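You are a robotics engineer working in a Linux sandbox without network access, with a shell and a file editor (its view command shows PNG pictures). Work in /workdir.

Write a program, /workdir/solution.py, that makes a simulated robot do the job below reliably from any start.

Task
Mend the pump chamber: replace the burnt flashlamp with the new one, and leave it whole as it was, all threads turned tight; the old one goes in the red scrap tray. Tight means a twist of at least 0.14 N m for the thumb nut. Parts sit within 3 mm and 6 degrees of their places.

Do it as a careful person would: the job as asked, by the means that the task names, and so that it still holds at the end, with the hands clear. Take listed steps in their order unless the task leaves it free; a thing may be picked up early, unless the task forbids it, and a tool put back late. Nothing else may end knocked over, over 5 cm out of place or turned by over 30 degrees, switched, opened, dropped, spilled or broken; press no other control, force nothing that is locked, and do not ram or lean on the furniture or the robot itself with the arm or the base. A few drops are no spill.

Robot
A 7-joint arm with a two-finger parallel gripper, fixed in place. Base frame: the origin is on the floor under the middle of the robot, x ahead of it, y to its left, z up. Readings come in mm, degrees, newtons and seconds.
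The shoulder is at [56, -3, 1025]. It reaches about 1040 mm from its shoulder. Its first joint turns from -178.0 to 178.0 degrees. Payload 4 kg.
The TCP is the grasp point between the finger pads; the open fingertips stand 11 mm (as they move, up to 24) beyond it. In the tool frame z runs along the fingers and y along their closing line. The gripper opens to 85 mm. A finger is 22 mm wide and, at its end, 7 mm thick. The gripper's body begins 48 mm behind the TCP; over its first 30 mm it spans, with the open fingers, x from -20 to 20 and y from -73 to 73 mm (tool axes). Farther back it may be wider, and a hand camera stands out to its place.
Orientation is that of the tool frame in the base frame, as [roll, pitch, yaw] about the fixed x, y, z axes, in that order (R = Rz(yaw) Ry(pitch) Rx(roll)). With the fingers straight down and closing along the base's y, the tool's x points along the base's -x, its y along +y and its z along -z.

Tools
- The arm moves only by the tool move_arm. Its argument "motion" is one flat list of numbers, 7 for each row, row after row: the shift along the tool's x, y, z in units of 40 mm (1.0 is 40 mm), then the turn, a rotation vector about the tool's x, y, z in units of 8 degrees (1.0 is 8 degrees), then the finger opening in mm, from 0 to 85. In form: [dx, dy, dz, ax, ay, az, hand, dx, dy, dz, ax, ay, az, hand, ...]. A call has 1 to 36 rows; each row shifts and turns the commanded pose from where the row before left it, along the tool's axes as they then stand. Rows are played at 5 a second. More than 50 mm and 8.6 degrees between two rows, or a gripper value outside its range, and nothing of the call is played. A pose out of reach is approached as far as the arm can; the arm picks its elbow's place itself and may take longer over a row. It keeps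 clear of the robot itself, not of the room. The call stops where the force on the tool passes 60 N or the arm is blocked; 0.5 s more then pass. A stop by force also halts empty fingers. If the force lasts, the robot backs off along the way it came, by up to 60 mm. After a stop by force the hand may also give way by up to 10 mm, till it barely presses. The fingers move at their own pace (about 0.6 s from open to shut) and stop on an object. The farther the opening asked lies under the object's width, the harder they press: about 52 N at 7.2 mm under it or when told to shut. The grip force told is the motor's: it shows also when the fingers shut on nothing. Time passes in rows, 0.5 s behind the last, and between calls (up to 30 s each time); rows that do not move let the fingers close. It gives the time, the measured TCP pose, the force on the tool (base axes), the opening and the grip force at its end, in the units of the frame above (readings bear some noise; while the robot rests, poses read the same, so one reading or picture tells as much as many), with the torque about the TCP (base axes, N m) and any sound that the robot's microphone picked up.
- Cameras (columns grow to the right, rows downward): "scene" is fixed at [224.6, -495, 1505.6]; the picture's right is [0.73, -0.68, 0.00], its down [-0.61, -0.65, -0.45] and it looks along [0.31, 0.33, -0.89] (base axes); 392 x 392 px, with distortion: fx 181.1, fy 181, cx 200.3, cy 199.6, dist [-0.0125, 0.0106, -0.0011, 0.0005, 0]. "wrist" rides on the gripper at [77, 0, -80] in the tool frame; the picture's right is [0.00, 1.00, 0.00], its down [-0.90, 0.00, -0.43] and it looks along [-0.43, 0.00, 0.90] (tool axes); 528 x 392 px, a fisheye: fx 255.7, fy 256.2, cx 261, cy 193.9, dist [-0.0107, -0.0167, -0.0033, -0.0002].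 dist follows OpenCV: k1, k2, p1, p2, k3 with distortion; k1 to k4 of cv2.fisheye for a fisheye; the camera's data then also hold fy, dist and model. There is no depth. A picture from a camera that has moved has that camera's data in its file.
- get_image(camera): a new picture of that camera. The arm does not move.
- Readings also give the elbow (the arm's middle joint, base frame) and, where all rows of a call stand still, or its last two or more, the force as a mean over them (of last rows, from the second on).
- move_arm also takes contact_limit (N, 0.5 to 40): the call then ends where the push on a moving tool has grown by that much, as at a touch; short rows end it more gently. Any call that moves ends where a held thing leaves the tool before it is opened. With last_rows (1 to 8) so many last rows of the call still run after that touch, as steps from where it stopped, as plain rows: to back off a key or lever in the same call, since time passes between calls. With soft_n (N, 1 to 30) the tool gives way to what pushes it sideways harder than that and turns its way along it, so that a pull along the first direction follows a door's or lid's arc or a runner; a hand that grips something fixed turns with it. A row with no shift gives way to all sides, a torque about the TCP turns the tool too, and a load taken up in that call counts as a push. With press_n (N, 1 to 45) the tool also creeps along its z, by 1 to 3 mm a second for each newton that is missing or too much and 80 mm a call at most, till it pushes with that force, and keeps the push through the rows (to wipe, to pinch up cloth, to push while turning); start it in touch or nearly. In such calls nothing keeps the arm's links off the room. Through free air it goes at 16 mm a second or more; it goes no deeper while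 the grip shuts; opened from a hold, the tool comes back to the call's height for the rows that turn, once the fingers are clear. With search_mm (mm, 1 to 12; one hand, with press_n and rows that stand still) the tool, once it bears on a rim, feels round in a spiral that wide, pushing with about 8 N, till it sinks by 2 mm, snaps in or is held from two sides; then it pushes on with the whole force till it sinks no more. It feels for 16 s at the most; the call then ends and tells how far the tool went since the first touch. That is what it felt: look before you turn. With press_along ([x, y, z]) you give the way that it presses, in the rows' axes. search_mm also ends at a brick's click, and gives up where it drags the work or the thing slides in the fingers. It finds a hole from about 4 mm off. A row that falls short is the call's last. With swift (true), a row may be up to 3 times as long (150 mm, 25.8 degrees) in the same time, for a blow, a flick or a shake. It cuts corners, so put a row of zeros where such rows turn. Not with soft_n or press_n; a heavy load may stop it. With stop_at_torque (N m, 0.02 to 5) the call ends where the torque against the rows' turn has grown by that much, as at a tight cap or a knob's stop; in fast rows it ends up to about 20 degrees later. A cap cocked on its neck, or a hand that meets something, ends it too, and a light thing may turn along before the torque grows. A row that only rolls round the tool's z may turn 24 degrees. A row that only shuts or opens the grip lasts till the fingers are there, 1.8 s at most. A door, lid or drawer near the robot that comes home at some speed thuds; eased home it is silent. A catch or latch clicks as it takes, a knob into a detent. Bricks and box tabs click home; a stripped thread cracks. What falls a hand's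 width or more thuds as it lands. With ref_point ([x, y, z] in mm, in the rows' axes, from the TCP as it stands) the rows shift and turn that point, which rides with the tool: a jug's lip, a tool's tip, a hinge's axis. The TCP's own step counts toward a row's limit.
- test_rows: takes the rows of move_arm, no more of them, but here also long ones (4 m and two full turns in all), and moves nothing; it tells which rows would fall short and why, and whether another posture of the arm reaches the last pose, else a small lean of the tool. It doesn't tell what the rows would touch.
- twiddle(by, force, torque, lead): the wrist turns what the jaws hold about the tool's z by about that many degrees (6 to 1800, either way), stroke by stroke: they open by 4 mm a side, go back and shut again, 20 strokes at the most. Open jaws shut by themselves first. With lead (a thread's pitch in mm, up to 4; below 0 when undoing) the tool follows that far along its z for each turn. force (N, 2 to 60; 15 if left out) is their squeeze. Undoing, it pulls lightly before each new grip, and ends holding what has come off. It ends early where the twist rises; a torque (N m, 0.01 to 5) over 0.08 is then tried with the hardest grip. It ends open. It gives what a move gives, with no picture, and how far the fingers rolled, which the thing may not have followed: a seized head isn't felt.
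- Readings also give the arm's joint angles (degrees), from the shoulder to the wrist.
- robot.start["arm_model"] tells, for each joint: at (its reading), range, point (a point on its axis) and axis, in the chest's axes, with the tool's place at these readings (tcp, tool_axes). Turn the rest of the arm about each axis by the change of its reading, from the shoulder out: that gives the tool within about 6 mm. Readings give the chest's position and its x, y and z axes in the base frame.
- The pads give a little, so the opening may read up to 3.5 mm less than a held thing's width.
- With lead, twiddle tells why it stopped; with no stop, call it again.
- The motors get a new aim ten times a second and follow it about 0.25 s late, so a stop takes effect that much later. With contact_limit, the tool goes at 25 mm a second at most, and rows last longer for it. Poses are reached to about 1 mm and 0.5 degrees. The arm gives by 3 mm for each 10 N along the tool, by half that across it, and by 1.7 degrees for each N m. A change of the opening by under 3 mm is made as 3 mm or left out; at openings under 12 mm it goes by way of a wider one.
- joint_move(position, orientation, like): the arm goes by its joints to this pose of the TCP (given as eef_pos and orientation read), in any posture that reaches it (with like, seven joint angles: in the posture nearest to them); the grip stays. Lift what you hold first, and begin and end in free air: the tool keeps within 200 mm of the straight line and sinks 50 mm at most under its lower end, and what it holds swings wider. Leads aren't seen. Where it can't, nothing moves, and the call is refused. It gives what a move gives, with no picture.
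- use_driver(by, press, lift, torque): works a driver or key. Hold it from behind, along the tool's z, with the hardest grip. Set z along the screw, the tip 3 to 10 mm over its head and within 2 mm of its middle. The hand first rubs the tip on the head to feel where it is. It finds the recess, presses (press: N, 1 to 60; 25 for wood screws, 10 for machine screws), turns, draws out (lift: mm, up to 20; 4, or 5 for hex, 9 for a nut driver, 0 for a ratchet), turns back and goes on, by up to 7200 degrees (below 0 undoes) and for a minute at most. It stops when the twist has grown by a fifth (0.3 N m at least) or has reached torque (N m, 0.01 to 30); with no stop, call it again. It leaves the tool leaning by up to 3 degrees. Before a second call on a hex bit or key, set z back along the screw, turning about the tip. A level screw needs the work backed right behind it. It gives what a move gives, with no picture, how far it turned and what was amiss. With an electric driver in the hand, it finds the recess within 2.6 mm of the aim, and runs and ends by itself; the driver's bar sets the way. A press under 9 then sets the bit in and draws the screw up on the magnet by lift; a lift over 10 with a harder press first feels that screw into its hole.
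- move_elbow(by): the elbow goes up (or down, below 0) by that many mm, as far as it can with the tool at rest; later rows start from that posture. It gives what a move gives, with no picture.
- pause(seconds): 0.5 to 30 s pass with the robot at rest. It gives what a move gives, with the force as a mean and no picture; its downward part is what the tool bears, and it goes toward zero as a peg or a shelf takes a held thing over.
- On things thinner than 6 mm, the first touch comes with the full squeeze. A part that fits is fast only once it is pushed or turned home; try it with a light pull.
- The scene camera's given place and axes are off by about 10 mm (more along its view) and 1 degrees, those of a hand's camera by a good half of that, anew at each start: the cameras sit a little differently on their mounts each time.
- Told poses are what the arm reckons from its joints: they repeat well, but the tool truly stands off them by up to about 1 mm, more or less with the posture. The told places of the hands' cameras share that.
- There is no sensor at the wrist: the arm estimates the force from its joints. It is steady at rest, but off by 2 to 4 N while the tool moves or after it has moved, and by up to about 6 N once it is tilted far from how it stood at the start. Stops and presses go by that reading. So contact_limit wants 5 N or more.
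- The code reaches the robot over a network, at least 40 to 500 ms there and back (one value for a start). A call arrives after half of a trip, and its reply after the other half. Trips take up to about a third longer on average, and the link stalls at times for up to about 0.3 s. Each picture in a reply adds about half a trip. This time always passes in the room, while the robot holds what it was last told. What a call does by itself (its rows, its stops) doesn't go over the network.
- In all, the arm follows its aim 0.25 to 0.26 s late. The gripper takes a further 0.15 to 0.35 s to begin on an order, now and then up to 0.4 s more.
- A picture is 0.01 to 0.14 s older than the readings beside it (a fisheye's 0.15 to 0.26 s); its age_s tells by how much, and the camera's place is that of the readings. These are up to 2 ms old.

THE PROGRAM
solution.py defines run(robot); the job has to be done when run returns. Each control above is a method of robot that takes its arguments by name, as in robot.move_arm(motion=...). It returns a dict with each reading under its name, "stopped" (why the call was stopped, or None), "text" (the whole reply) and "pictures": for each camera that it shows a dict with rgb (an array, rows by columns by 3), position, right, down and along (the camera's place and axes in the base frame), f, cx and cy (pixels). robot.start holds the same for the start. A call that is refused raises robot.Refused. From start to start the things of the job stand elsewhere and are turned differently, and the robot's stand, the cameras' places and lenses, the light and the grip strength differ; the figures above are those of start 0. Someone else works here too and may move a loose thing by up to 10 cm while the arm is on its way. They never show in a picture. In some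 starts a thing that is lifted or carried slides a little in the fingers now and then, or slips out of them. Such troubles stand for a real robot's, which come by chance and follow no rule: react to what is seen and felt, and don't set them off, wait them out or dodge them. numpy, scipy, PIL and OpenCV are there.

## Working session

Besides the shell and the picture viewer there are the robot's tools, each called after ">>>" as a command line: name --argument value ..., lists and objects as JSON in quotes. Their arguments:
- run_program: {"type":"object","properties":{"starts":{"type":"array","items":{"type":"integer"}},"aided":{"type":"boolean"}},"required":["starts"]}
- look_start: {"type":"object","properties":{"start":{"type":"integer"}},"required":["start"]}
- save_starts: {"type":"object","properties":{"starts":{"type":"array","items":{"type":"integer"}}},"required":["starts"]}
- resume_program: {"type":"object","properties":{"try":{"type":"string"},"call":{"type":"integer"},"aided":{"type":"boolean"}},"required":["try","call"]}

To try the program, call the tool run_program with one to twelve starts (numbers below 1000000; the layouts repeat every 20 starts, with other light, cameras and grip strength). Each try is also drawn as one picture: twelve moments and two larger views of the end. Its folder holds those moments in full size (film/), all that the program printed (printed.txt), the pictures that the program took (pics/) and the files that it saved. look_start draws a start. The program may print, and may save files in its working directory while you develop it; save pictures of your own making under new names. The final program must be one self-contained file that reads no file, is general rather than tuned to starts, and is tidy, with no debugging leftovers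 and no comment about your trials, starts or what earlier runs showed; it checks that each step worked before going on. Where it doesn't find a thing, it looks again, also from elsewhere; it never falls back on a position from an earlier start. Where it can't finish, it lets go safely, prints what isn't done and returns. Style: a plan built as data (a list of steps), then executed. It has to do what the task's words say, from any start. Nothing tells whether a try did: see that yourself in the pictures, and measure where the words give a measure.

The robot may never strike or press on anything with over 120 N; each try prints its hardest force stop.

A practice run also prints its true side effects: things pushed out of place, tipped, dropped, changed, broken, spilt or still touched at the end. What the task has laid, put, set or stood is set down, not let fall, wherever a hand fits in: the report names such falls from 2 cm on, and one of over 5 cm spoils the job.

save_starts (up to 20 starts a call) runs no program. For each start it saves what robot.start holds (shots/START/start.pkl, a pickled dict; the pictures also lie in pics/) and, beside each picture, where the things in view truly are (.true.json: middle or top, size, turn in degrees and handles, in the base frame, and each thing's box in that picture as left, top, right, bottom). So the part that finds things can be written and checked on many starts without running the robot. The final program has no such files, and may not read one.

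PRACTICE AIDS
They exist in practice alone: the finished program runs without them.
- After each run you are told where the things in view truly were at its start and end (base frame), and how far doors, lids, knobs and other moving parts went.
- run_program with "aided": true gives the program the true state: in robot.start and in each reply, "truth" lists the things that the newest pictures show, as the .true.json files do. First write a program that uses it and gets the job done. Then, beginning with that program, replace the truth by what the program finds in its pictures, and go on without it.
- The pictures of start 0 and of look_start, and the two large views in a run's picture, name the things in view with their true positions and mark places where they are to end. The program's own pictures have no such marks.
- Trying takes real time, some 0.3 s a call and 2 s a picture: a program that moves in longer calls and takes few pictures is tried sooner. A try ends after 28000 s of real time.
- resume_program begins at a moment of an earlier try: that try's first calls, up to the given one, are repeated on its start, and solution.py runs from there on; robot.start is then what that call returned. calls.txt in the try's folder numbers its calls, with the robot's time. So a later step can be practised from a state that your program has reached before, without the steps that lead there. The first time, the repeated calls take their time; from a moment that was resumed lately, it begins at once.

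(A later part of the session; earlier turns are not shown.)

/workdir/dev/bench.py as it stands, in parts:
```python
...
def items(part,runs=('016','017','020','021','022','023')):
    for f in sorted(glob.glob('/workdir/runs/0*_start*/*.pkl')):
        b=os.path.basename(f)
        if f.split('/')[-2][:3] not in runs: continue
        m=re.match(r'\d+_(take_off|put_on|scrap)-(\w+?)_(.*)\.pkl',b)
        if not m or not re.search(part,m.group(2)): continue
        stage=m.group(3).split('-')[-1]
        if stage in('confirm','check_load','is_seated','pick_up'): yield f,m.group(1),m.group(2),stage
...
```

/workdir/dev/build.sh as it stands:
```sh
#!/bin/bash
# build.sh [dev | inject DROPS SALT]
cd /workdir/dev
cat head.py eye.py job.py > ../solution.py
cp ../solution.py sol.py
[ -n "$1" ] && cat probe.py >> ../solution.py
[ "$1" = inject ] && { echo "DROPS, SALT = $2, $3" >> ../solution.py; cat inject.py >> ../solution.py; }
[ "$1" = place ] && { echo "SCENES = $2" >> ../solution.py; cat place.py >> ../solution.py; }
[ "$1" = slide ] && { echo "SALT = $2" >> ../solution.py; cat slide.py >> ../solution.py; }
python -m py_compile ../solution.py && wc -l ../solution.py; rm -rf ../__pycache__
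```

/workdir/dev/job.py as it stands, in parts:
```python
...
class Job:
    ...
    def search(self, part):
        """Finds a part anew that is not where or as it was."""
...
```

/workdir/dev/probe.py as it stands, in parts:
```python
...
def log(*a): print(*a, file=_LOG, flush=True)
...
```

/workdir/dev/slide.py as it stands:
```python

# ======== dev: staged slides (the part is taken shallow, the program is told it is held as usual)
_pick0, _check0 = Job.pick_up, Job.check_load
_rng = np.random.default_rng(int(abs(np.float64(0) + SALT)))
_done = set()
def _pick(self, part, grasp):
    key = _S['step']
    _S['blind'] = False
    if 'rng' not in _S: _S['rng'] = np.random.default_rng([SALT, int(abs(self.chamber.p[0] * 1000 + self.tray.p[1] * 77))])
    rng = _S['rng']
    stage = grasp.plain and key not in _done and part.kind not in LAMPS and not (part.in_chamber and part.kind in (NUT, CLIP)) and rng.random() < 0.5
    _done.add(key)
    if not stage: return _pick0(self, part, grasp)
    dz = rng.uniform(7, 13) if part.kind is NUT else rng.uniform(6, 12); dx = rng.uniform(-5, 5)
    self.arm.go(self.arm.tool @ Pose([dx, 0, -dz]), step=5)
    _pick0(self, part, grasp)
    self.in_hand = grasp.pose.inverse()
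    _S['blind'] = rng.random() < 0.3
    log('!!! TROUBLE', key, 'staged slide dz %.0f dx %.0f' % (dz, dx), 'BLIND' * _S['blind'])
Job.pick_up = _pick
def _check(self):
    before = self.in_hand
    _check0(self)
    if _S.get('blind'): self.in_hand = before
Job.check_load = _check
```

View /workdir/m.png

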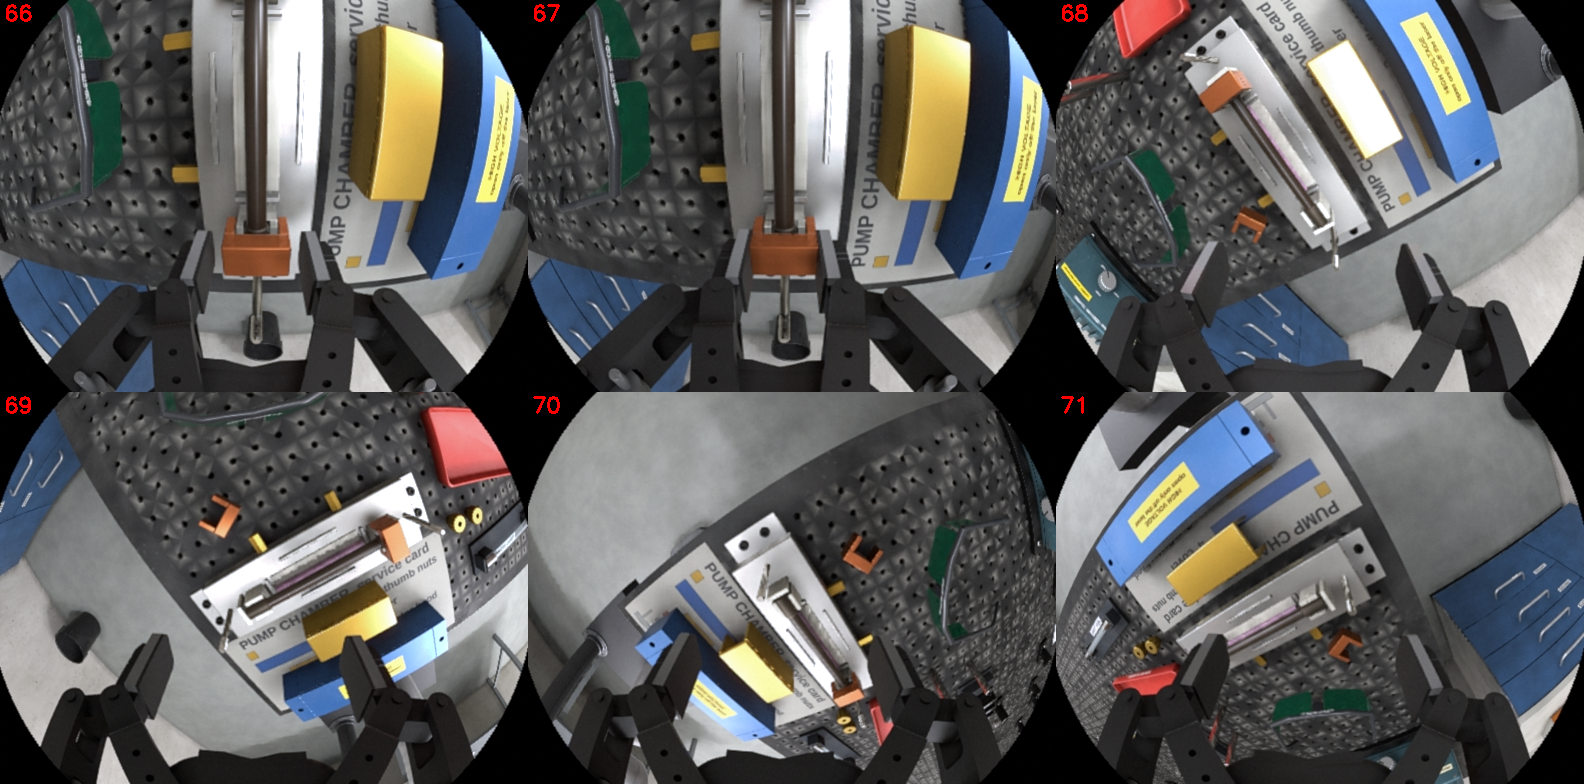

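```bash
cd /workdir && cat > dev/slips.py <<'E'
import glob,re,ast,numpy as np
N={'nut':'thumb nut','clip':'contact clip','hood':'reflector hood','cover':'chamber cover','newlamp':'new flashlamp','burntlamp':'burnt flashlamp'}
for d in sorted(glob.glob('/workdir/runs/0[1-9][0-9]_start*')):
    try: L=open(d+'/log.txt').read().split('\n')
    except: continue
    if int(d.split('/')[-1][:3])<14: continue
    for i,l in enumerate(L):
        if l.startswith('!!! TROUBLE') and ('slipped out' in l or 'no longer' in l):
            step=l.split()[2]; name=[v for k,v in N.items() if step.endswith(k)][0]
            m=[x for x in L[max(0,i-12):i] if re.search(r'\d \[.*F \[',x)]
            p=np.array(re.search(r'\[([^\]]*)\]',m[-1]).group(1).split(),float)
            F=max(float(re.search(r' w [\d.]+ ([\d.]+)',x).group(1)) for x in m)
            t=None
            for x in L[i+1:i+60]:
                if x.strip().startswith("truth ('"+name):
                    t=ast.literal_eval(x.strip()[6:]); break
            print(d[14:],step,m[-1].split()[0][-22:],'F%.0f'%F,'z%.0f'%p[2],t and 'd=%.0f z%.0f tilt %s'%(np.hypot(*(np.array(t[1])-p)[:2]),t[1][2],t[3]))
E
python dev/slips.py
```

```text
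014_start64 put_on-leftclip ut_on.insert.travel.go F60 z1047 d=51 z910 tilt 90
014_start72 put_on-cover ut_on.insert.travel.go F34 z1055 d=173 z925 tilt 180
015_start103 close-leftnut w_from_above.travel.go F4 z1041 d=76 z911 tilt 90
016_start66 take_off-rightclip etch.pick_up.go.follow F40 z1006 d=1 z955 tilt 0
016_start72 scrap-burntlamp etch.pick_up.go.follow F22 z999 d=3 z950 tilt 0
016_start77 take_off-rightclip t_down.cross_to.follow F40 z1004 d=20 z917 tilt 90
016_start79 put_on-rightclip insert.cross_to.follow F41 z992 d=17 z915 tilt 0
017_start127 put_on-newlamp insert.cross_to.follow F18 z964 d=26 z920 tilt 29
017_start79 take_off-rightclip t_down.cross_to.follow F41 z993 d=62 z915 tilt 180
020_start131 take_off-rightnut t_down.cross_to.follow F50 z949 d=11 z911 tilt 0
020_start131 take_off-cover t_down.cross_to.follow F50 z969 d=9 z925 tilt 0
020_start150 put_on-hood insert.cross_to.follow F46 z1023 d=64 z921 tilt 90
023_start212 put_on-hood insert.cross_to.follow F50 z981 d=1 z921 tilt 0
026_start302 take_off-cover h.reach_for.pick_up.go F42 z1018 d=1 z950 tilt 0
026_start303 put_on-leftnut insert.lower_onto.sink F46 z1025 d=3 z990 tilt 0
026_start310 put_on-newlamp put_on.insert.cross_to F29 z967 d=23 z907 tilt 178
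026_start310 put_on-rightnut put_on.insert.cross_to F42 z1036 d=258 z911 tilt 90
026_start315 take_off-cover n.cross_to.set_fingers F39 z970 d=6 z925 tilt 0
027_start320 take_off-hood side.set_down.cross_to F34 z993 d=39 z921 tilt 90
029_start402 take_off-leftclip h.reach_for.pick_up.go F32 z1006 d=73 z909 tilt 90
029_start406 put_on-rightnut put_on.insert.cross_to F48 z957 d=29 z911 tilt 90
030_start421 take_off-cover h.reach_for.pick_up.go F48 z1005 d=2 z950 tilt 0
030_start421 scrap-burntlamp scrap.cross_to F30 z976 d=35 z906 tilt 104
030_start421 put_on-cover put_on.insert.cross_to F47 z1027 d=31 z925 tilt 0
031_start433 put_on-leftnut put_on.insert.cross_to F50 z956 d=29 z915 tilt 135
032_start449 take_off-cover h.reach_for.pick_up.go F56 z1020 d=1 z950 tilt 0
033_start458 take_off-hood side.set_down.cross_to F40 z993 d=26 z921 tilt 90
033_start460 put_on-hood put_on.insert.cross_to F38 z1026 d=57 z921 tilt 90
034_start459 take_off-leftclip side.set_down.cross_to F37 z990 d=22 z910 tilt 90
036_start446 take_off-leftnut side.set_down.cross_to F35 z962 d=3 z912 tilt 90
037_start474 put_on-hood put_on.insert.cross_to F41 z987 d=3 z921 tilt 0
038_start476 take_off-rightnut side.set_down.cross_to F58 z947 d=24 z912 tilt 90
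038_start476 take_off-leftclip h.reach_for.pick_up.go F58 z1006 d=84 z909 tilt 90
038_start476 put_on-leftclip put_on.insert.cross_to F58 z998 d=36 z910 tilt 90
```

```bash
cd /workdir && python - <<'E'
import glob,ast,numpy as np
for d in sorted(glob.glob('/workdir/runs/0[1-9][0-9]_start*')):
    try: L=open(d+'/log.txt').read().split('\n')
    except: continue
    first={}; step=''; lastt=-999
    for i,l in enumerate(L):
        if l.startswith('=== STEP'): step=l[9:]
        if l.startswith('!!!'): lastt=i
        if l.strip().startswith("truth ('"):
            t=ast.literal_eval(l.strip()[6:])
            if any(k in t[0] for k in ('nut','clip','hood','cover','flashlamp','tray','rest')): continue
            if t[0] in first and np.linalg.norm(np.array(t[1])-first[t[0]][1])>8:
                print(d[14:],step,t[0],np.array(t[1])-first[t[0]][1],t[2]-first[t[0]][2],'lines after trouble',i-lastt)
            first[t[0]]=t
E
```

```text
015_start103 take_off-leftnut long steel post [-16.   0.   0.] 0.0 lines after trouble 24
015_start103 take_off-leftnut long steel post [-54.  12. -46.] 187.0 lines after trouble 6
038_start476 take_off-leftclip laser safety glasses [ 44. -22.   0.] -30.0 lines after trouble 7
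```

```bash
cd /workdir && dev/build.sh && awk 'length>120' solution.py | wc -l; grep -nE "print\(|open\(|pickle|truth|import " solution.py; grep -niE "#.*(run|trial|start [0-9]|earlier|debug|todo)" solution.py; python -m pyflakes solution.py 2>&1 | head; diff dev/job_v7.py dev/job.py | grep '^[<>]' | sed -n '1,200p' | grep '^>' | cut -c3- | sed -n '1,90p'; md5sum solution.py
```

```text
1771 ../solution.py
0
7:import functools
8:import itertools
9:import re
10:from dataclasses import dataclass, replace
11:from typing import Callable
13:import cv2
14:import numpy as np
15:from scipy import ndimage
16:from scipy.spatial import ConvexHull
17:from scipy.spatial.transform import Rotation
1769:            print(f"Stopped, as {trouble}. Not done:", "; ".join(words.format(n) for words, _, n in PLAN[index:]))
1771:    print("The flashlamp is replaced, the chamber is whole and the burnt lamp lies in the scrap tray.")
python3.13: No module named pyflakes
    def roll(self, angle, torque):
        """Rolls slowly about the tool's z, no further than against that torque."""
        self.call("move_arm", motion=[0, 0, 0, 0, 0, 2 / 8, self.opening] * (angle // 2), stop_at_torque=torque)

    def neighbours(self, part, place):
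        """The other parts that were set aside round a place, the nearest first."""
        apart = {other: np.linalg.norm(other.pose.p - place) for other in self.parts.values()
                 if not (other is part or other.kind in LAMPS or other.in_chamber)}
        return sorted((other for other in apart if apart[other] < 120 + other.kind.size[0] / 2), key=apart.get)

    def screened(self, shots, part, place):
        """The shots, told of the neighbours that may hide a part at a place."""
        for shot in shots:
            shot.screens += [(other.pose, other.kind.fallen or other.kind.solids)
                             for other in self.neighbours(part, place) if not other.lost]
        return shots

        for other in self.neighbours(part, part.pose.p):
            pose, share = fit(shots, other.solids, other.pose, other.kind.level_sigma(other.pose, 5, 5))
            if share > SEEN:
                other.pose = self.settled(other, pose)
            elif share < 0.3 and np.mean([self.gone_from(shot, other) for shot in shots]) > 0.17:
                other.lost = True
        self.screened(near, part, centre)
                    nearby = np.linalg.norm((guess.p - centre)[:2]) < 30
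                    close = near if nearby else self.screened(self.views_round(guess.p), part, guess.p)
    def clear_round(self, part):
        """Moves the nearest taller neighbour away from a part. Tells whether there was one."""
        body = body_block(part.kind, part.pose)
        for other in self.neighbours(part, part.pose.p):
            block = body_block(other.kind, other.pose)
            in_the_way = block.gap(lamp_block(part.pose)) < 0 if part.kind in LAMPS else block.gap(body) < 12
            if in_the_way and block.high > body.high + 3 and self.free_spot(other):
            return self.clear_round(part)
        """Brings the open fingers round a part, looking at it on the way. Tells whether it is between them.

        A fallen part that has been missed before is taken less deeply if something stops the fingers.
        """
            shallow, across = self.arm.tool @ Pose([0, 0, -2]), np.abs(grasp.pose.R[:, 1]).argmax()
            if part.misses and not grasp.plain and gives_hold(part.kind, part.pose.inverse() @ shallow, across) >= 40:
                self.arm.go(shallow)
                return True
    def firm_up(self, part):
        """Turns a nut on until it slips in the hardest grip, as it may have been eased by the other."""
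        grasp, part.pose = part.kind.plain_grasp(), part.seat
        self.travel((part.seat @ grasp.pose).raised(grasp.depth + 20), grasp.opening)
        if not self.approach(part, grasp):
            raise Trouble(f"the fingers do not get round the {part.name}")
        self.arm.set_fingers(0)
        self.arm.roll(30, 2 * NUT_TORQUE)
        gripped = self.arm.width > grasp.width - 4
        self.arm.set_fingers(grasp.opening)
        self.arm.go(self.arm.tool.raised(35), step=10)
        if not gripped:
            raise Trouble(f"the fingers did not close on the {part.name}")

    ("screw on the {}", Job.put_on, "left nut"),
    ("screw on the {}", Job.put_on, "right nut"),
    ("turn the {} tight", Job.firm_up, "left nut"),
    ("turn the {} tight", Job.firm_up, "right nut"),
760bfeaef78f1589eab3176643e49951  solution.py
```

>>> run_program --starts '[480,481,482,483,484,485,486,487,488,489,490,491]'

```text
start 480: the program ran to its end; ended at 1354 s after 434 calls; force stops 0; side effects: none; picture: runs/039_start480/film.png
truly, at the start (base frame, mm): new flashlamp middle [416.0, -298.0, 926.0], turned -89.0 degrees; chamber cover middle [560.0, -10.0, 950.0], turned -90.0 degrees; thumb nut middle [560.0, 89.0, 984.0], turned -90.0 degrees; thumb nut middle [560.0, -109.0, 984.0], turned -90.0 degrees; red scrap tray top [541.0, -300.0, 904.0], turned -69.0 degrees; lamp rest middle [416.0, -298.0, 914.0], turned -89.0 degrees; scrap tray middle [541.0, -300.0, 911.0], turned -69.0 degrees
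truly, at the end (base frame, mm): chamber cover middle [560.0, -10.0, 950.0], turned -90.0 degrees; thumb nut middle [560.0, 89.0, 984.0], turned 69.0 degrees; thumb nut middle [560.0, -109.0, 984.0], turned 61.0 degrees; burnt flashlamp middle [540.0, -299.0, 910.0], turned -69.0 degrees; red scrap tray top [541.0, -300.0, 904.0], turned -69.0 degrees; lamp rest middle [416.0, -298.0, 914.0], turned -89.0 degrees; laser safety glasses middle [722.0, -30.0, 925.0], turned -80.0 degrees; long steel post middle [670.0, -190.0, 952.0], turned -90.0 degrees; scrap tray middle [541.0, -300.0, 911.0], turned -69.0 degrees
truly, parts that move: laser power knob turns from 0 (shut) to 270 (open) degrees: 135 at the start, 135 to 135 on the way, 135 at the end; laser switch turns from 0 (shut) to 90 (open) degrees: 0 at the start, 0 to 0 on the way, 0 at the end; post holder thumbscrew turns from 0 (shut) to 360 (open) degrees: 0 at the start, 0 to 0 on the way, 0 at the end
The flashlamp is replaced, the chamber is whole and the burnt lamp lies in the scrap tray.

start 481: the program ran to its end; ended at 1437 s after 420 calls; force stops 0; side effects: none; picture: runs/039_start481/film.png
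truly, at the start (base frame, mm): new flashlamp middle [469.0, -379.0, 926.0], turned -104.0 degrees; chamber cover middle [610.0, -60.0, 950.0], turned -90.0 degrees; thumb nut middle [610.0, 39.0, 984.0], turned -90.0 degrees; thumb nut middle [610.0, -159.0, 984.0], turned -90.0 degrees; red scrap tray top [608.0, -372.0, 904.0], turned -76.0 degrees; lamp rest middle [469.0, -379.0, 914.0], turned -104.0 degrees; scrap tray middle [608.0, -372.0, 911.0], turned -76.0 degrees; long steel post middle [720.0, -240.0, 952.0], turned -90.0 degrees
truly, at the end (base frame, mm): chamber cover middle [611.0, -60.0, 950.0], turned -90.0 degrees; thumb nut middle [610.0, 39.0, 984.0], turned 69.0 degrees; thumb nut middle [610.0, -159.0, 984.0], turned 69.0 degrees; burnt flashlamp middle [608.0, -371.0, 910.0], turned -76.0 degrees; red scrap tray top [608.0, -372.0, 904.0], turned -76.0 degrees; laser safety glasses middle [772.0, -80.0, 925.0], turned -80.0 degrees; lamp rest middle [469.0, -379.0, 914.0], turned -104.0 degrees; long steel post middle [720.0, -240.0, 952.0], turned -90.0 degrees
truly, parts that move: laser power knob turns from 0 (shut) to 270 (open) degrees: 135 at the start, 135 to 135 on the way, 135 at the end; laser switch turns from 0 (shut) to 90 (open) degrees: 0 at the start, 0 to 0 on the way, 0 at the end; filter wheel turns from 0 (shut) to 270 (open) degrees: 0 at the start, 0 to 0 on the way, 0 at the end; post holder thumbscrew turns from 0 (shut) to 360 (open) degrees: 0 at the start, 0 to 0 on the way, 0 at the end
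The flashlamp is replaced, the chamber is whole and the burnt lamp lies in the scrap tray.

start 482: the program ran to its end; ended at 1337 s after 399 calls; force stops 0; side effects: none; picture: runs/039_start482/film.png
truly, at the start (base frame, mm): new flashlamp middle [603.0, -370.0, 926.0], turned -115.0 degrees; chamber cover middle [610.0, -110.0, 950.0], turned -90.0 degrees; thumb nut middle [610.0, -11.0, 984.0], turned -90.0 degrees; thumb nut middle [610.0, -209.0, 984.0], turned -90.0 degrees; red scrap tray top [502.0, -106.0, 905.0], turned 73.0 degrees; scrap tray middle [502.0, -106.0, 912.0], turned 73.0 degrees
truly, at the end (base frame, mm): chamber cover middle [610.0, -110.0, 950.0], turned -90.0 degrees; thumb nut middle [610.0, -11.0, 984.0], turned 64.0 degrees; thumb nut middle [610.0, -209.0, 984.0], turned 64.0 degrees; burnt flashlamp middle [503.0, -106.0, 911.0], turned -107.0 degrees; red scrap tray top [502.0, -106.0, 905.0], turned 73.0 degrees; scrap tray middle [502.0, -106.0, 912.0], turned 73.0 degrees; laser safety glasses middle [772.0, -130.0, 925.0], turned -80.0 degrees; lamp rest middle [603.0, -370.0, 914.0], turned -115.0 degrees; long steel post middle [720.0, -290.0, 952.0], turned -90.0 degrees
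truly, parts that move: laser power knob turns from 0 (shut) to 270 (open) degrees: 135 at the start, 135 to 135 on the way, 135 at the end; laser switch turns from 0 (shut) to 90 (open) degrees: 0 at the start, 0 to 0 on the way, 0 at the end; post holder thumbscrew turns from 0 (shut) to 360 (open) degrees: 0 at the start, 0 to 0 on the way, 0 at the end
The flashlamp is replaced, the chamber is whole and the burnt lamp lies in the scrap tray.

start 483: the program ran to its end; ended at 1551 s after 478 calls; force stops 0; side effects: none; picture: runs/039_start483/film.png
truly, at the start (base frame, mm): new flashlamp middle [341.0, -405.0, 926.0], turned -87.0 degrees; chamber cover middle [510.0, -110.0, 950.0], turned -90.0 degrees; thumb nut middle [510.0, -11.0, 984.0], turned -90.0 degrees; thumb nut middle [510.0, -209.0, 984.0], turned -90.0 degrees; red scrap tray top [501.0, -427.0, 904.0], turned -114.0 degrees; laser safety glasses middle [672.0, -130.0, 925.0], turned -80.0 degrees; long steel post middle [620.0, -290.0, 952.0], turned -90.0 degrees; lamp rest middle [341.0, -405.0, 914.0], turned -87.0 degrees; scrap tray middle [501.0, -427.0, 911.0], turned -114.0 degrees
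truly, at the end (base frame, mm): chamber cover middle [510.0, -110.0, 950.0], turned -90.0 degrees; thumb nut middle [510.0, -11.0, 984.0], turned 71.0 degrees; thumb nut middle [510.0, -209.0, 984.0], turned 69.0 degrees; burnt flashlamp middle [502.0, -427.0, 910.0], turned -114.0 degrees; red scrap tray top [501.0, -427.0, 904.0], turned -114.0 degrees; laser safety glasses middle [672.0, -130.0, 925.0], turned -80.0 degrees; lamp rest middle [341.0, -405.0, 914.0], turned -87.0 degrees; long steel post middle [620.0, -290.0, 952.0], turned -90.0 degrees
truly, parts that move: laser power knob turns from 0 (shut) to 270 (open) degrees: 135 at the start, 135 to 135 on the way, 135 at the end; laser switch turns from 0 (shut) to 90 (open) degrees: 0 at the start, 0 to 0 on the way, 0 at the end; post holder thumbscrew turns from 0 (shut) to 360 (open) degrees: 0 at the start, 0 to 0 on the way, 0 at the end
The flashlamp is replaced, the chamber is whole and the burnt lamp lies in the scrap tray.

start 484: the program ran to its end; ended at 1474 s after 401 calls; force stops 0; side effects: none; picture: runs/039_start484/film.png
truly, at the start (base frame, mm): new flashlamp middle [473.0, -331.0, 926.0], turned -100.0 degrees; chamber cover middle [610.0, -10.0, 950.0], turned -90.0 degrees; thumb nut middle [610.0, -109.0, 984.0], turned -90.0 degrees; red scrap tray top [632.0, -306.0, 904.0], turned -96.0 degrees
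truly, at the end (base frame, mm): chamber cover middle [610.0, -10.0, 950.0], turned -90.0 degrees; thumb nut middle [610.0, 89.0, 984.0], turned 67.0 degrees; thumb nut middle [610.0, -109.0, 984.0], turned 66.0 degrees; burnt flashlamp middle [633.0, -308.0, 910.0], turned -95.0 degrees; red scrap tray top [632.0, -306.0, 904.0], turned -96.0 degrees; laser safety glasses middle [772.0, -30.0, 925.0], turned -80.0 degrees; lamp rest middle [473.0, -331.0, 914.0], turned -100.0 degrees; long steel post middle [720.0, -190.0, 952.0], turned -90.0 degrees; scrap tray middle [632.0, -306.0, 911.0], turned -96.0 degrees
truly, parts that move: laser power knob turns from 0 (shut) to 270 (open) degrees: 135 at the start, 135 to 135 on the way, 135 at the end; laser switch turns from 0 (shut) to 90 (open) degrees: 0 at the start, 0 to 0 on the way, 0 at the end; filter wheel turns from 0 (shut) to 270 (open) degrees: 0 at the start, 0 to 0 on the way, 0 at the end; post holder thumbscrew turns from 0 (shut) to 360 (open) degrees: 0 at the start, 0 to 0 on the way, 0 at the end
The flashlamp is replaced, the chamber is whole and the burnt lamp lies in the scrap tray.

start 485: the program ran to its end; ended at 1448 s after 404 calls; force stops 0; side effects: none; picture: runs/039_start485/film.png
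truly, at the start (base frame, mm): new flashlamp middle [549.0, -338.0, 926.0], turned -92.0 degrees; chamber cover middle [660.0, -60.0, 950.0], turned -90.0 degrees; thumb nut middle [660.0, 39.0, 984.0], turned -90.0 degrees; thumb nut middle [660.0, -159.0, 984.0], turned -90.0 degrees; red scrap tray top [682.0, -372.0, 904.0], turned -76.0 degrees; lamp rest middle [549.0, -338.0, 914.0], turned -92.0 degrees
truly, at the end (base frame, mm): chamber cover middle [660.0, -60.0, 950.0], turned -90.0 degrees; thumb nut middle [660.0, 39.0, 984.0], turned 67.0 degrees; thumb nut middle [660.0, -159.0, 984.0], turned 68.0 degrees; burnt flashlamp middle [685.0, -370.0, 910.0], turned -76.0 degrees; red scrap tray top [682.0, -372.0, 904.0], turned -76.0 degrees; lamp rest middle [549.0, -338.0, 914.0], turned -92.0 degrees; laser safety glasses middle [822.0, -80.0, 925.0], turned -80.0 degrees; long steel post middle [770.0, -240.0, 952.0], turned -90.0 degrees
truly, parts that move: laser power knob turns from 0 (shut) to 270 (open) degrees: 135 at the start, 135 to 135 on the way, 135 at the end; laser switch turns from 0 (shut) to 90 (open) degrees: 0 at the start, 0 to 0 on the way, 0 at the end; post holder thumbscrew turns from 0 (shut) to 360 (open) degrees: 0 at the start, 0 to 0 on the way, 0 at the end; filter wheel turns from 0 (shut) to 270 (open) degrees: 0 at the start, 0 to 0 on the way, 0 at the end; polariser lever turns from 0 (shut) to 90 (open) degrees: 0 at the start, 0 to 0 on the way, 0 at the end
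The flashlamp is replaced, the chamber is whole and the burnt lamp lies in the scrap tray.

start 486: the program ran to its end; ended at 1427 s after 399 calls; force stops 0; side effects: none; picture: runs/039_start486/film.png
truly, at the start (base frame, mm): new flashlamp middle [497.0, -334.0, 926.0], turned -88.0 degrees; chamber cover middle [660.0, -60.0, 950.0], turned -90.0 degrees; thumb nut middle [660.0, 39.0, 984.0], turned -90.0 degrees; thumb nut middle [660.0, -159.0, 984.0], turned -90.0 degrees; red scrap tray top [655.0, -351.0, 904.0], turned -96.0 degrees
truly, at the end (base frame, mm): chamber cover middle [661.0, -61.0, 950.0], turned -90.0 degrees; thumb nut middle [660.0, 39.0, 984.0], turned 75.0 degrees; thumb nut middle [660.0, -159.0, 984.0], turned 65.0 degrees; burnt flashlamp middle [656.0, -349.0, 910.0], turned -96.0 degrees; red scrap tray top [655.0, -351.0, 904.0], turned -96.0 degrees; lamp rest middle [496.0, -334.0, 914.0], turned -88.0 degrees; laser safety glasses middle [822.0, -80.0, 925.0], turned -80.0 degrees; long steel post middle [770.0, -240.0, 952.0], turned -90.0 degrees; scrap tray middle [655.0, -351.0, 911.0], turned -96.0 degrees
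truly, parts that move: laser power knob turns from 0 (shut) to 270 (open) degrees: 135 at the start, 135 to 135 on the way, 135 at the end; laser switch turns from 0 (shut) to 90 (open) degrees: 0 at the start, 0 to 0 on the way, 0 at the end; filter wheel turns from 0 (shut) to 270 (open) degrees: 0 at the start, 0 to 0 on the way, 0 at the end; post holder thumbscrew turns from 0 (shut) to 360 (open) degrees: 0 at the start, 0 to 0 on the way, 0 at the end
The flashlamp is replaced, the chamber is whole and the burnt lamp lies in the scrap tray.

start 487: the program ran to its end; ended at 1849 s after 574 calls; force stops 0; side effects: none; picture: runs/039_start487/film.png
truly, at the start (base frame, mm): new flashlamp middle [473.0, -345.0, 926.0], turned -82.0 degrees; chamber cover middle [610.0, -60.0, 950.0], turned -90.0 degrees; thumb nut middle [610.0, 39.0, 984.0], turned -90.0 degrees; thumb nut middle [610.0, -159.0, 984.0], turned -90.0 degrees; red scrap tray top [646.0, -373.0, 904.0], turned -95.0 degrees
truly, at the end (base frame, mm): chamber cover middle [610.0, -60.0, 950.0], turned -90.0 degrees; thumb nut middle [610.0, 39.0, 984.0], turned 70.0 degrees; thumb nut middle [610.0, -159.0, 984.0], turned 68.0 degrees; burnt flashlamp middle [649.0, -372.0, 910.0], turned -95.0 degrees; red scrap tray top [646.0, -373.0, 904.0], turned -95.0 degrees; lamp rest middle [473.0, -345.0, 914.0], turned -82.0 degrees; laser safety glasses middle [772.0, -80.0, 925.0], turned -80.0 degrees; long steel post middle [720.0, -240.0, 952.0], turned -90.0 degrees
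truly, parts that move: laser power knob turns from 0 (shut) to 270 (open) degrees: 135 at the start, 135 to 135 on the way, 135 at the end; laser switch turns from 0 (shut) to 90 (open) degrees: 0 at the start, 0 to 0 on the way, 0 at the end; filter wheel turns from 0 (shut) to 270 (open) degrees: 0 at the start, 0 to 0 on the way, 0 at the end; post holder thumbscrew turns from 0 (shut) to 360 (open) degrees: 0 at the start, 0 to 0 on the way, 0 at the end; polariser lever turns from 0 (shut) to 90 (open) degrees: 0 at the start, 0 to 0 on the way, 0 at the end
The flashlamp is replaced, the chamber is whole and the burnt lamp lies in the scrap tray.

start 488: the program ran to its end; ended at 1324 s after 406 calls; force stops 0; side effects: none; picture: runs/039_start488/film.png
truly, at the start (base frame, mm): new flashlamp middle [403.0, -289.0, 926.0], turned -95.0 degrees; chamber cover middle [510.0, -10.0, 950.0], turned -90.0 degrees; thumb nut middle [510.0, 89.0, 984.0], turned -90.0 degrees; thumb nut middle [510.0, -109.0, 984.0], turned -90.0 degrees; red scrap tray top [531.0, -298.0, 904.0], turned -96.0 degrees; laser safety glasses middle [672.0, -30.0, 925.0], turned -80.0 degrees; lamp rest middle [403.0, -289.0, 914.0], turned -95.0 degrees; long steel post middle [620.0, -190.0, 952.0], turned -90.0 degrees; scrap tray middle [531.0, -298.0, 911.0], turned -96.0 degrees; short steel post middle [690.0, -230.0, 940.0], turned -90.0 degrees
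truly, at the end (base frame, mm): chamber cover middle [510.0, -10.0, 950.0], turned -90.0 degrees; thumb nut middle [510.0, 89.0, 984.0], turned 61.0 degrees; thumb nut middle [510.0, -109.0, 984.0], turned 75.0 degrees; burnt flashlamp middle [533.0, -299.0, 910.0], turned -96.0 degrees; red scrap tray top [531.0, -298.0, 904.0], turned -96.0 degrees; lamp rest middle [402.0, -289.0, 914.0], turned -95.0 degrees; laser safety glasses middle [672.0, -30.0, 925.0], turned -80.0 degrees; long steel post middle [620.0, -190.0, 952.0], turned -90.0 degrees; scrap tray middle [531.0, -298.0, 911.0], turned -96.0 degrees
truly, parts that move: laser power knob turns from 0 (shut) to 270 (open) degrees: 135 at the start, 135 to 135 on the way, 135 at the end; laser switch turns from 0 (shut) to 90 (open) degrees: 0 at the start, 0 to 0 on the way, 0 at the end; post holder thumbscrew turns from 0 (shut) to 360 (open) degrees: 0 at the start, 0 to 0 on the way, 0 at the end
The flashlamp is replaced, the chamber is whole and the burnt lamp lies in the scrap tray.

start 489: the program ran to its end; ended at 1356 s after 420 calls; force stops 0; side effects: none; picture: runs/039_start489/film.png
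truly, at the start (base frame, mm): new flashlamp middle [513.0, -391.0, 926.0], turned -102.0 degrees; chamber cover middle [660.0, -110.0, 950.0], turned -90.0 degrees; thumb nut middle [660.0, -11.0, 984.0], turned -90.0 degrees; thumb nut middle [660.0, -209.0, 984.0], turned -90.0 degrees; red scrap tray top [687.0, -373.0, 904.0], turned -99.0 degrees
truly, at the end (base frame, mm): chamber cover middle [660.0, -111.0, 950.0], turned -90.0 degrees; thumb nut middle [660.0, -11.0, 984.0], turned 65.0 degrees; thumb nut middle [660.0, -209.0, 984.0], turned 69.0 degrees; burnt flashlamp middle [690.0, -375.0, 910.0], turned -99.0 degrees; red scrap tray top [687.0, -373.0, 904.0], turned -99.0 degrees; lamp rest middle [513.0, -391.0, 914.0], turned -102.0 degrees; laser safety glasses middle [822.0, -130.0, 925.0], turned -80.0 degrees; long steel post middle [770.0, -290.0, 952.0], turned -90.0 degrees; scrap tray middle [687.0, -373.0, 911.0], turned -99.0 degrees
truly, parts that move: laser power knob turns from 0 (shut) to 270 (open) degrees: 135 at the start, 135 to 135 on the way, 135 at the end; laser switch turns from 0 (shut) to 90 (open) degrees: 0 at the start, 0 to 0 on the way, 0 at the end; post holder thumbscrew turns from 0 (shut) to 360 (open) degrees: 0 at the start, 0 to 0 on the way, 0 at the end
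The flashlamp is replaced, the chamber is whole and the burnt lamp lies in the scrap tray.

start 490: the program ran to its end; ended at 1455 s after 417 calls; force stops 0; side effects: none; picture: runs/039_start490/film.png
truly, at the start (base frame, mm): new flashlamp middle [484.0, -289.0, 926.0], turned -65.0 degrees; chamber cover middle [560.0, -10.0, 950.0], turned -90.0 degrees; thumb nut middle [560.0, 89.0, 984.0], turned -90.0 degrees; thumb nut middle [560.0, -109.0, 984.0], turned -90.0 degrees; red scrap tray top [432.0, -18.0, 905.0], turned -91.0 degrees; scrap tray middle [432.0, -18.0, 912.0], turned -91.0 degrees; lamp rest middle [484.0, -289.0, 914.0], turned -65.0 degrees; long steel post middle [670.0, -190.0, 952.0], turned -90.0 degrees; laser safety glasses middle [722.0, -30.0, 925.0], turned -80.0 degrees
truly, at the end (base frame, mm): chamber cover middle [561.0, -10.0, 950.0], turned -90.0 degrees; thumb nut middle [560.0, 89.0, 984.0], turned 68.0 degrees; thumb nut middle [560.0, -109.0, 984.0], turned 67.0 degrees; burnt flashlamp middle [433.0, -18.0, 911.0], turned -90.0 degrees; red scrap tray top [432.0, -18.0, 905.0], turned -91.0 degrees; scrap tray middle [432.0, -18.0, 912.0], turned -91.0 degrees; lamp rest middle [484.0, -289.0, 914.0], turned -65.0 degrees; laser safety glasses middle [722.0, -30.0, 925.0], turned -80.0 degrees; long steel post middle [670.0, -190.0, 952.0], turned -90.0 degrees
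truly, parts that move: laser power knob turns from 0 (shut) to 270 (open) degrees: 135 at the start, 135 to 135 on the way, 135 at the end; laser switch turns from 0 (shut) to 90 (open) degrees: 0 at the start, 0 to 0 on the way, 0 at the end; post holder thumbscrew turns from 0 (shut) to 360 (open) degrees: 0 at the start, 0 to 0 on the way, 0 at the end; filter wheel turns from 0 (shut) to 270 (open) degrees: 0 at the start, 0 to 0 on the way, 0 at the end
The flashlamp is replaced, the chamber is whole and the burnt lamp lies in the scrap tray.

start 491: the program ran to its end; ended at 1431 s after 461 calls; force stops 0; side effects: none; picture: runs/039_start491/film.png
truly, at the start (base frame, mm): new flashlamp middle [536.0, -306.0, 926.0], turned -107.0 degrees; chamber cover middle [660.0, -10.0, 950.0], turned -90.0 degrees; thumb nut middle [660.0, 89.0, 984.0], turned -90.0 degrees; thumb nut middle [660.0, -109.0, 984.0], turned -90.0 degrees; red scrap tray top [685.0, -301.0, 904.0], turned -87.0 degrees
truly, at the end (base frame, mm): chamber cover middle [661.0, -10.0, 950.0], turned -90.0 degrees; thumb nut middle [660.0, 89.0, 984.0], turned 69.0 degrees; thumb nut middle [660.0, -109.0, 984.0], turned 69.0 degrees; burnt flashlamp middle [683.0, -302.0, 910.0], turned -87.0 degrees; red scrap tray top [685.0, -301.0, 904.0], turned -87.0 degrees; lamp rest middle [536.0, -306.0, 914.0], turned -107.0 degrees; laser safety glasses middle [822.0, -30.0, 925.0], turned -80.0 degrees; long steel post middle [770.0, -190.0, 952.0], turned -90.0 degrees; scrap tray middle [685.0, -301.0, 911.0], turned -87.0 degrees
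truly, parts that move: laser power knob turns from 0 (shut) to 270 (open) degrees: 135 at the start, 135 to 135 on the way, 135 at the end; laser switch turns from 0 (shut) to 90 (open) degrees: 0 at the start, 0 to 0 on the way, 0 at the end; filter wheel turns from 0 (shut) to 270 (open) degrees: 0 at the start, 0 to 0 on the way, 0 at the end; post holder thumbscrew turns from 0 (shut) to 360 (open) degrees: 0 at the start, 0 to 0 on the way, 0 at the end
The flashlamp is replaced, the chamber is whole and the burnt lamp lies in the scrap tray.
```

```bash
cd /workdir && md5sum solution.py && wc -l solution.py && ls runs | tail -15 && for s in 483 487 491 480; do echo "== $s"; cat runs/039_start$s/printed.txt | tail -30; wc -l runs/039_start$s/calls.txt; done
```

```text
760bfeaef78f1589eab3176643e49951  solution.py
1771 solution.py
038_start463
038_start476
038_start477
039_start480
039_start481
039_start482
039_start483
039_start484
039_start485
039_start486
039_start487
039_start488
039_start489
039_start490
039_start491
== 483
The flashlamp is replaced, the chamber is whole and the burnt lamp lies in the scrap tray.
478 runs/039_start483/calls.txt
== 487
The flashlamp is replaced, the chamber is whole and the burnt lamp lies in the scrap tray.
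574 runs/039_start487/calls.txt
== 491
The flashlamp is replaced, the chamber is whole and the burnt lamp lies in the scrap tray.
461 runs/039_start491/calls.txt
== 480
The flashlamp is replaced, the chamber is whole and the burnt lamp lies in the scrap tray.
434 runs/039_start480/calls.txt
```

View /workdir/runs/039_start487/film.png

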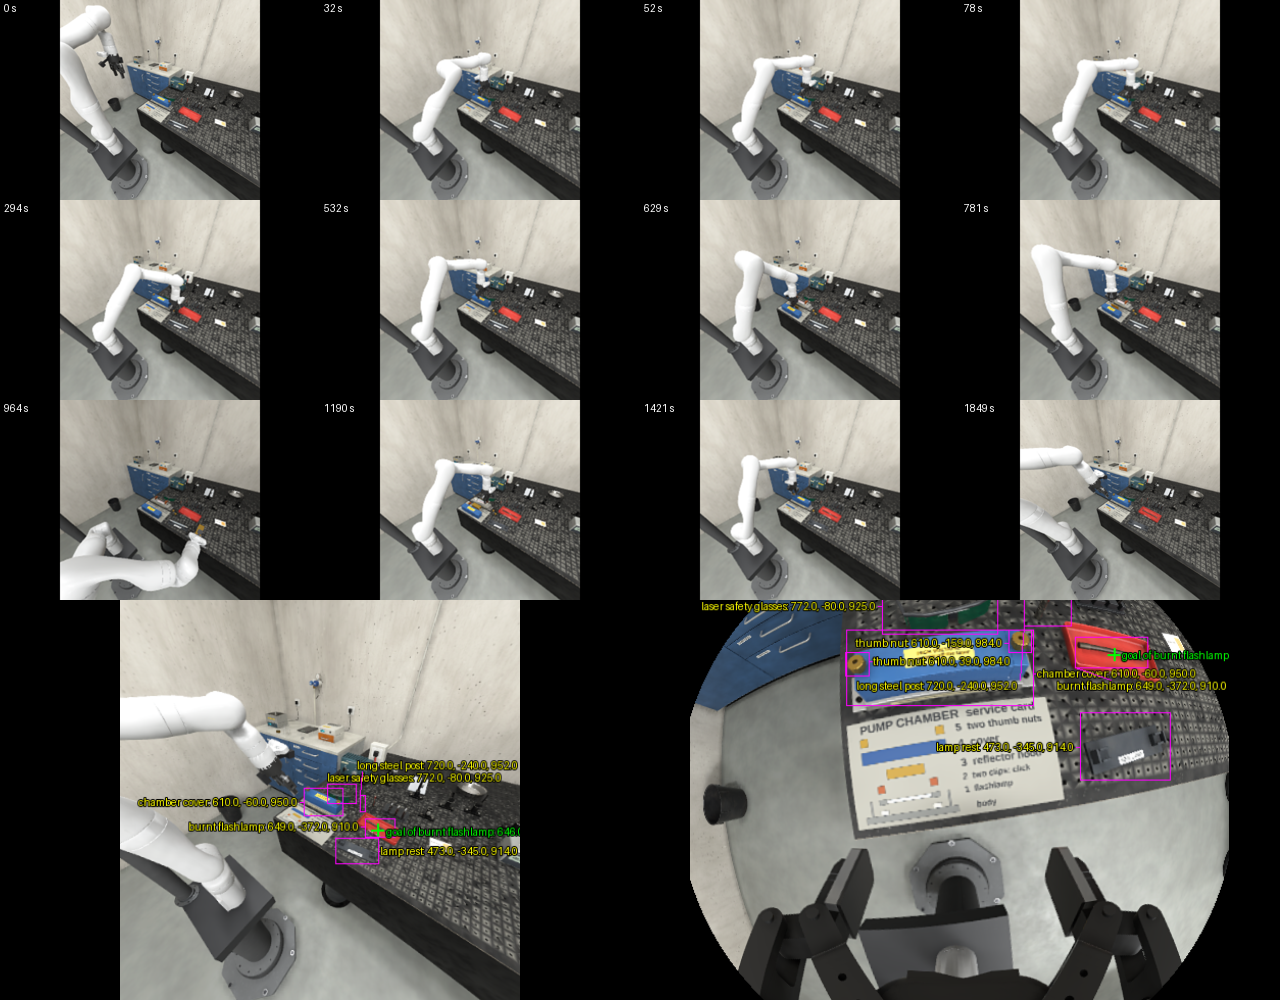

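```bash
cd /workdir && ls runs/039_start487 runs/039_start487/film; ls runs/039_start487/pics | wc -l; cut -c1-170 runs/039_start487/calls.txt | awk 'NR>=240 && NR<=420'
```

```text
runs/039_start487:
calls.txt
film
film.png
pics
printed.txt
solution.py

runs/039_start487/film:
00_0s.png
01_32s.png
02_52s.png
03_78s.png
04_294s.png
05_532s.png
06_629s.png
07_781s.png
08_964s.png
09_1190s.png
10_1421s.png
11_1849s.png
358
240 933.0 s move_arm
241 938.2 s move_arm
242 941.9 s move_arm
243 942.1 s get_image
244 944.9 s move_arm
245 945.1 s get_image
246 948.0 s move_arm
247 948.2 s get_image
248 949.7 s move_arm
249 951.0 s move_arm
250 957.1 s move_arm
251 963.8 s move_arm
252 964.1 s get_image
253 965.8 s move_arm
254 968.7 s move_arm
255 970.0 s move_arm
256 972.0 s move_arm
257 975.5 s move_arm
258 979.1 s joint_move
259 984.1 s move_arm
260 985.4 s move_arm
261 986.5 s move_arm
262 986.8 s get_image
263 990.2 s move_arm
264 990.5 s get_image
265 994.0 s move_arm
266 994.2 s get_image
267 997.7 s move_arm
268 997.9 s get_image
269 1005.9 s move_arm
270 1007.3 s move_arm
271 1008.4 s move_arm
272 1008.6 s get_image
273 1011.1 s move_arm
274 1011.4 s get_image
275 1013.9 s move_arm
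276 1014.1 s get_image
277 1015.6 s move_arm
278 1015.8 s get_image
279 1017.3 s move_arm
280 1018.5 s move_arm
281 1025.5 s move_arm
282 1025.7 s get_image
283 1028.2 s move_arm
284 1030.1 s move_arm
285 1031.5 s move_arm
286 1033.2 s move_arm
287 1033.4 s get_image
288 1034.9 s move_arm
289 1036.7 s move_arm
290 1037.8 s move_arm
291 1038.0 s get_image
292 1038.5 s get_image
293 1040.9 s move_arm
294 1041.2 s get_image
295 1043.5 s move_arm
296 1043.7 s get_image
297 1045.2 s move_arm
298 1045.4 s get_image
299 1047.5 s move_arm
300 1050.7 s move_arm
301 1051.0 s get_image
302 1053.8 s move_arm
303 1055.9 s move_arm
304 1057.2 s move_arm
305 1059.0 s move_arm
306 1059.2 s get_image
307 1060.7 s move_arm
308 1062.9 s move_arm
309 1063.1 s get_image
310 1063.5 s get_image
311 1066.0 s move_arm
312 1066.3 s get_image
313 1068.5 s move_arm
314 1068.8 s get_image
315 1070.3 s move_arm
316 1070.5 s get_image
317 1072.6 s move_arm
318 1076.2 s move_arm
319 1076.5 s get_image
320 1079.4 s move_arm
321 1081.5 s move_arm
322 1082.9 s move_arm
323 1084.6 s move_arm
324 1084.8 s get_image
325 1086.4 s move_arm
326 1088.3 s move_arm
327 1089.6 s move_arm
328 1090.8 s move_arm
329 1091.0 s get_image
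330 1091.4 s get_image
331 1094.2 s move_arm
332 1094.4 s get_image
333 1096.5 s move_arm
334 1096.7 s get_image
335 1098.4 s move_arm
336 1098.7 s get_image
337 1100.8 s move_arm
338 1108.2 s move_arm
339 1108.5 s get_image
340 1110.2 s move_arm
341 1110.4 s get_image
342 1112.3 s move_arm
343 1114.6 s move_arm
344 1115.8 s move_arm
345 1117.1 s move_arm
346 1118.7 s move_arm
347 1118.9 s get_image
348 1120.6 s move_arm
349 1122.8 s move_arm
350 1123.9 s move_arm
351 1125.0 s move_arm
352 1125.3 s get_image
353 1125.7 s get_image
354 1128.2 s move_arm
355 1128.4 s get_image
356 1130.5 s move_arm
357 1130.8 s get_image
358 1132.8 s move_arm
359 1133.0 s get_image
360 1134.5 s move_arm
361 1135.7 s move_arm
362 1142.5 s move_arm
363 1142.7 s get_image
364 1145.0 s move_arm
365 1146.1 s move_arm
366 1148.4 s move_arm
367 1149.8 s move_arm
368 1151.3 s move_arm
369 1152.5 s move_arm
370 1152.7 s get_image
371 1154.0 s move_arm
372 1159.5 s move_arm
373 1160.7 s move_arm
374 1160.9 s get_image
375 1162.2 s move_arm
376 1167.8 s move_arm
377 1168.9 s move_arm
378 1170.2 s move_arm
379 1170.5 s get_image
380 1170.9 s get_image
381 1173.4 s move_arm
382 1173.7 s get_image
383 1176.0 s move_arm
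384 1176.2 s get_image
385 1177.7 s move_arm
386 1177.9 s get_image
387 1179.4 s move_arm
388 1181.0 s move_arm
389 1184.5 s move_arm
390 1184.7 s get_image
391 1187.0 s move_arm
392 1189.5 s move_arm
393 1190.9 s move_arm
394 1192.6 s move_arm
395 1193.7 s move_arm
396 1194.0 s get_image
397 1195.7 s move_arm
398 1197.8 s move_arm
399 1200.5 s move_arm
400 1203.3 s move_arm
401 1205.0 s move_arm
402 1206.7 s move_arm
403 1207.9 s move_arm
404 1210.0 s move_arm
405 1211.5 s move_arm
406 1212.9 s move_arm
407 1213.1 s get_image
408 1213.5 s get_image
409 1216.0 s move_arm
410 1216.3 s get_image
411 1218.6 s move_arm
412 1218.8 s get_image
413 1220.3 s move_arm
414 1220.5 s get_image
415 1222.0 s move_arm
416 1223.5 s move_arm
417 1226.5 s move_arm
418 1226.7 s get_image
419 1229.0 s move_arm
420 1230.2 s move_arm
```

```bash
cd /workdir && for s in 480 481 482 483 484 485 486 487 488 489 490 491; do echo "$s $(wc -l < runs/039_start$s/calls.txt) joint_moves: $(grep -c joint_move runs/039_start$s/calls.txt) last: $(tail -1 runs/039_start$s/calls.txt | cut -c1-80)"; done
```

```text
480 434 joint_moves: 2 last: 434 1353.7 s get_image
481 420 joint_moves: 2 last: 420 1436.8 s get_image
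482 399 joint_moves: 2 last: 399 1336.5 s get_image
483 478 joint_moves: 2 last: 478 1551.1 s get_image
484 401 joint_moves: 2 last: 401 1474.0 s get_image
485 404 joint_moves: 2 last: 404 1447.4 s get_image
486 399 joint_moves: 2 last: 399 1426.6 s get_image
487 574 joint_moves: 3 last: 574 1848.5 s get_image
488 406 joint_moves: 2 last: 406 1324.2 s get_image
489 420 joint_moves: 2 last: 420 1356.4 s get_image
490 417 joint_moves: 2 last: 417 1455.1 s get_image
491 461 joint_moves: 2 last: 461 1431.2 s get_image
```

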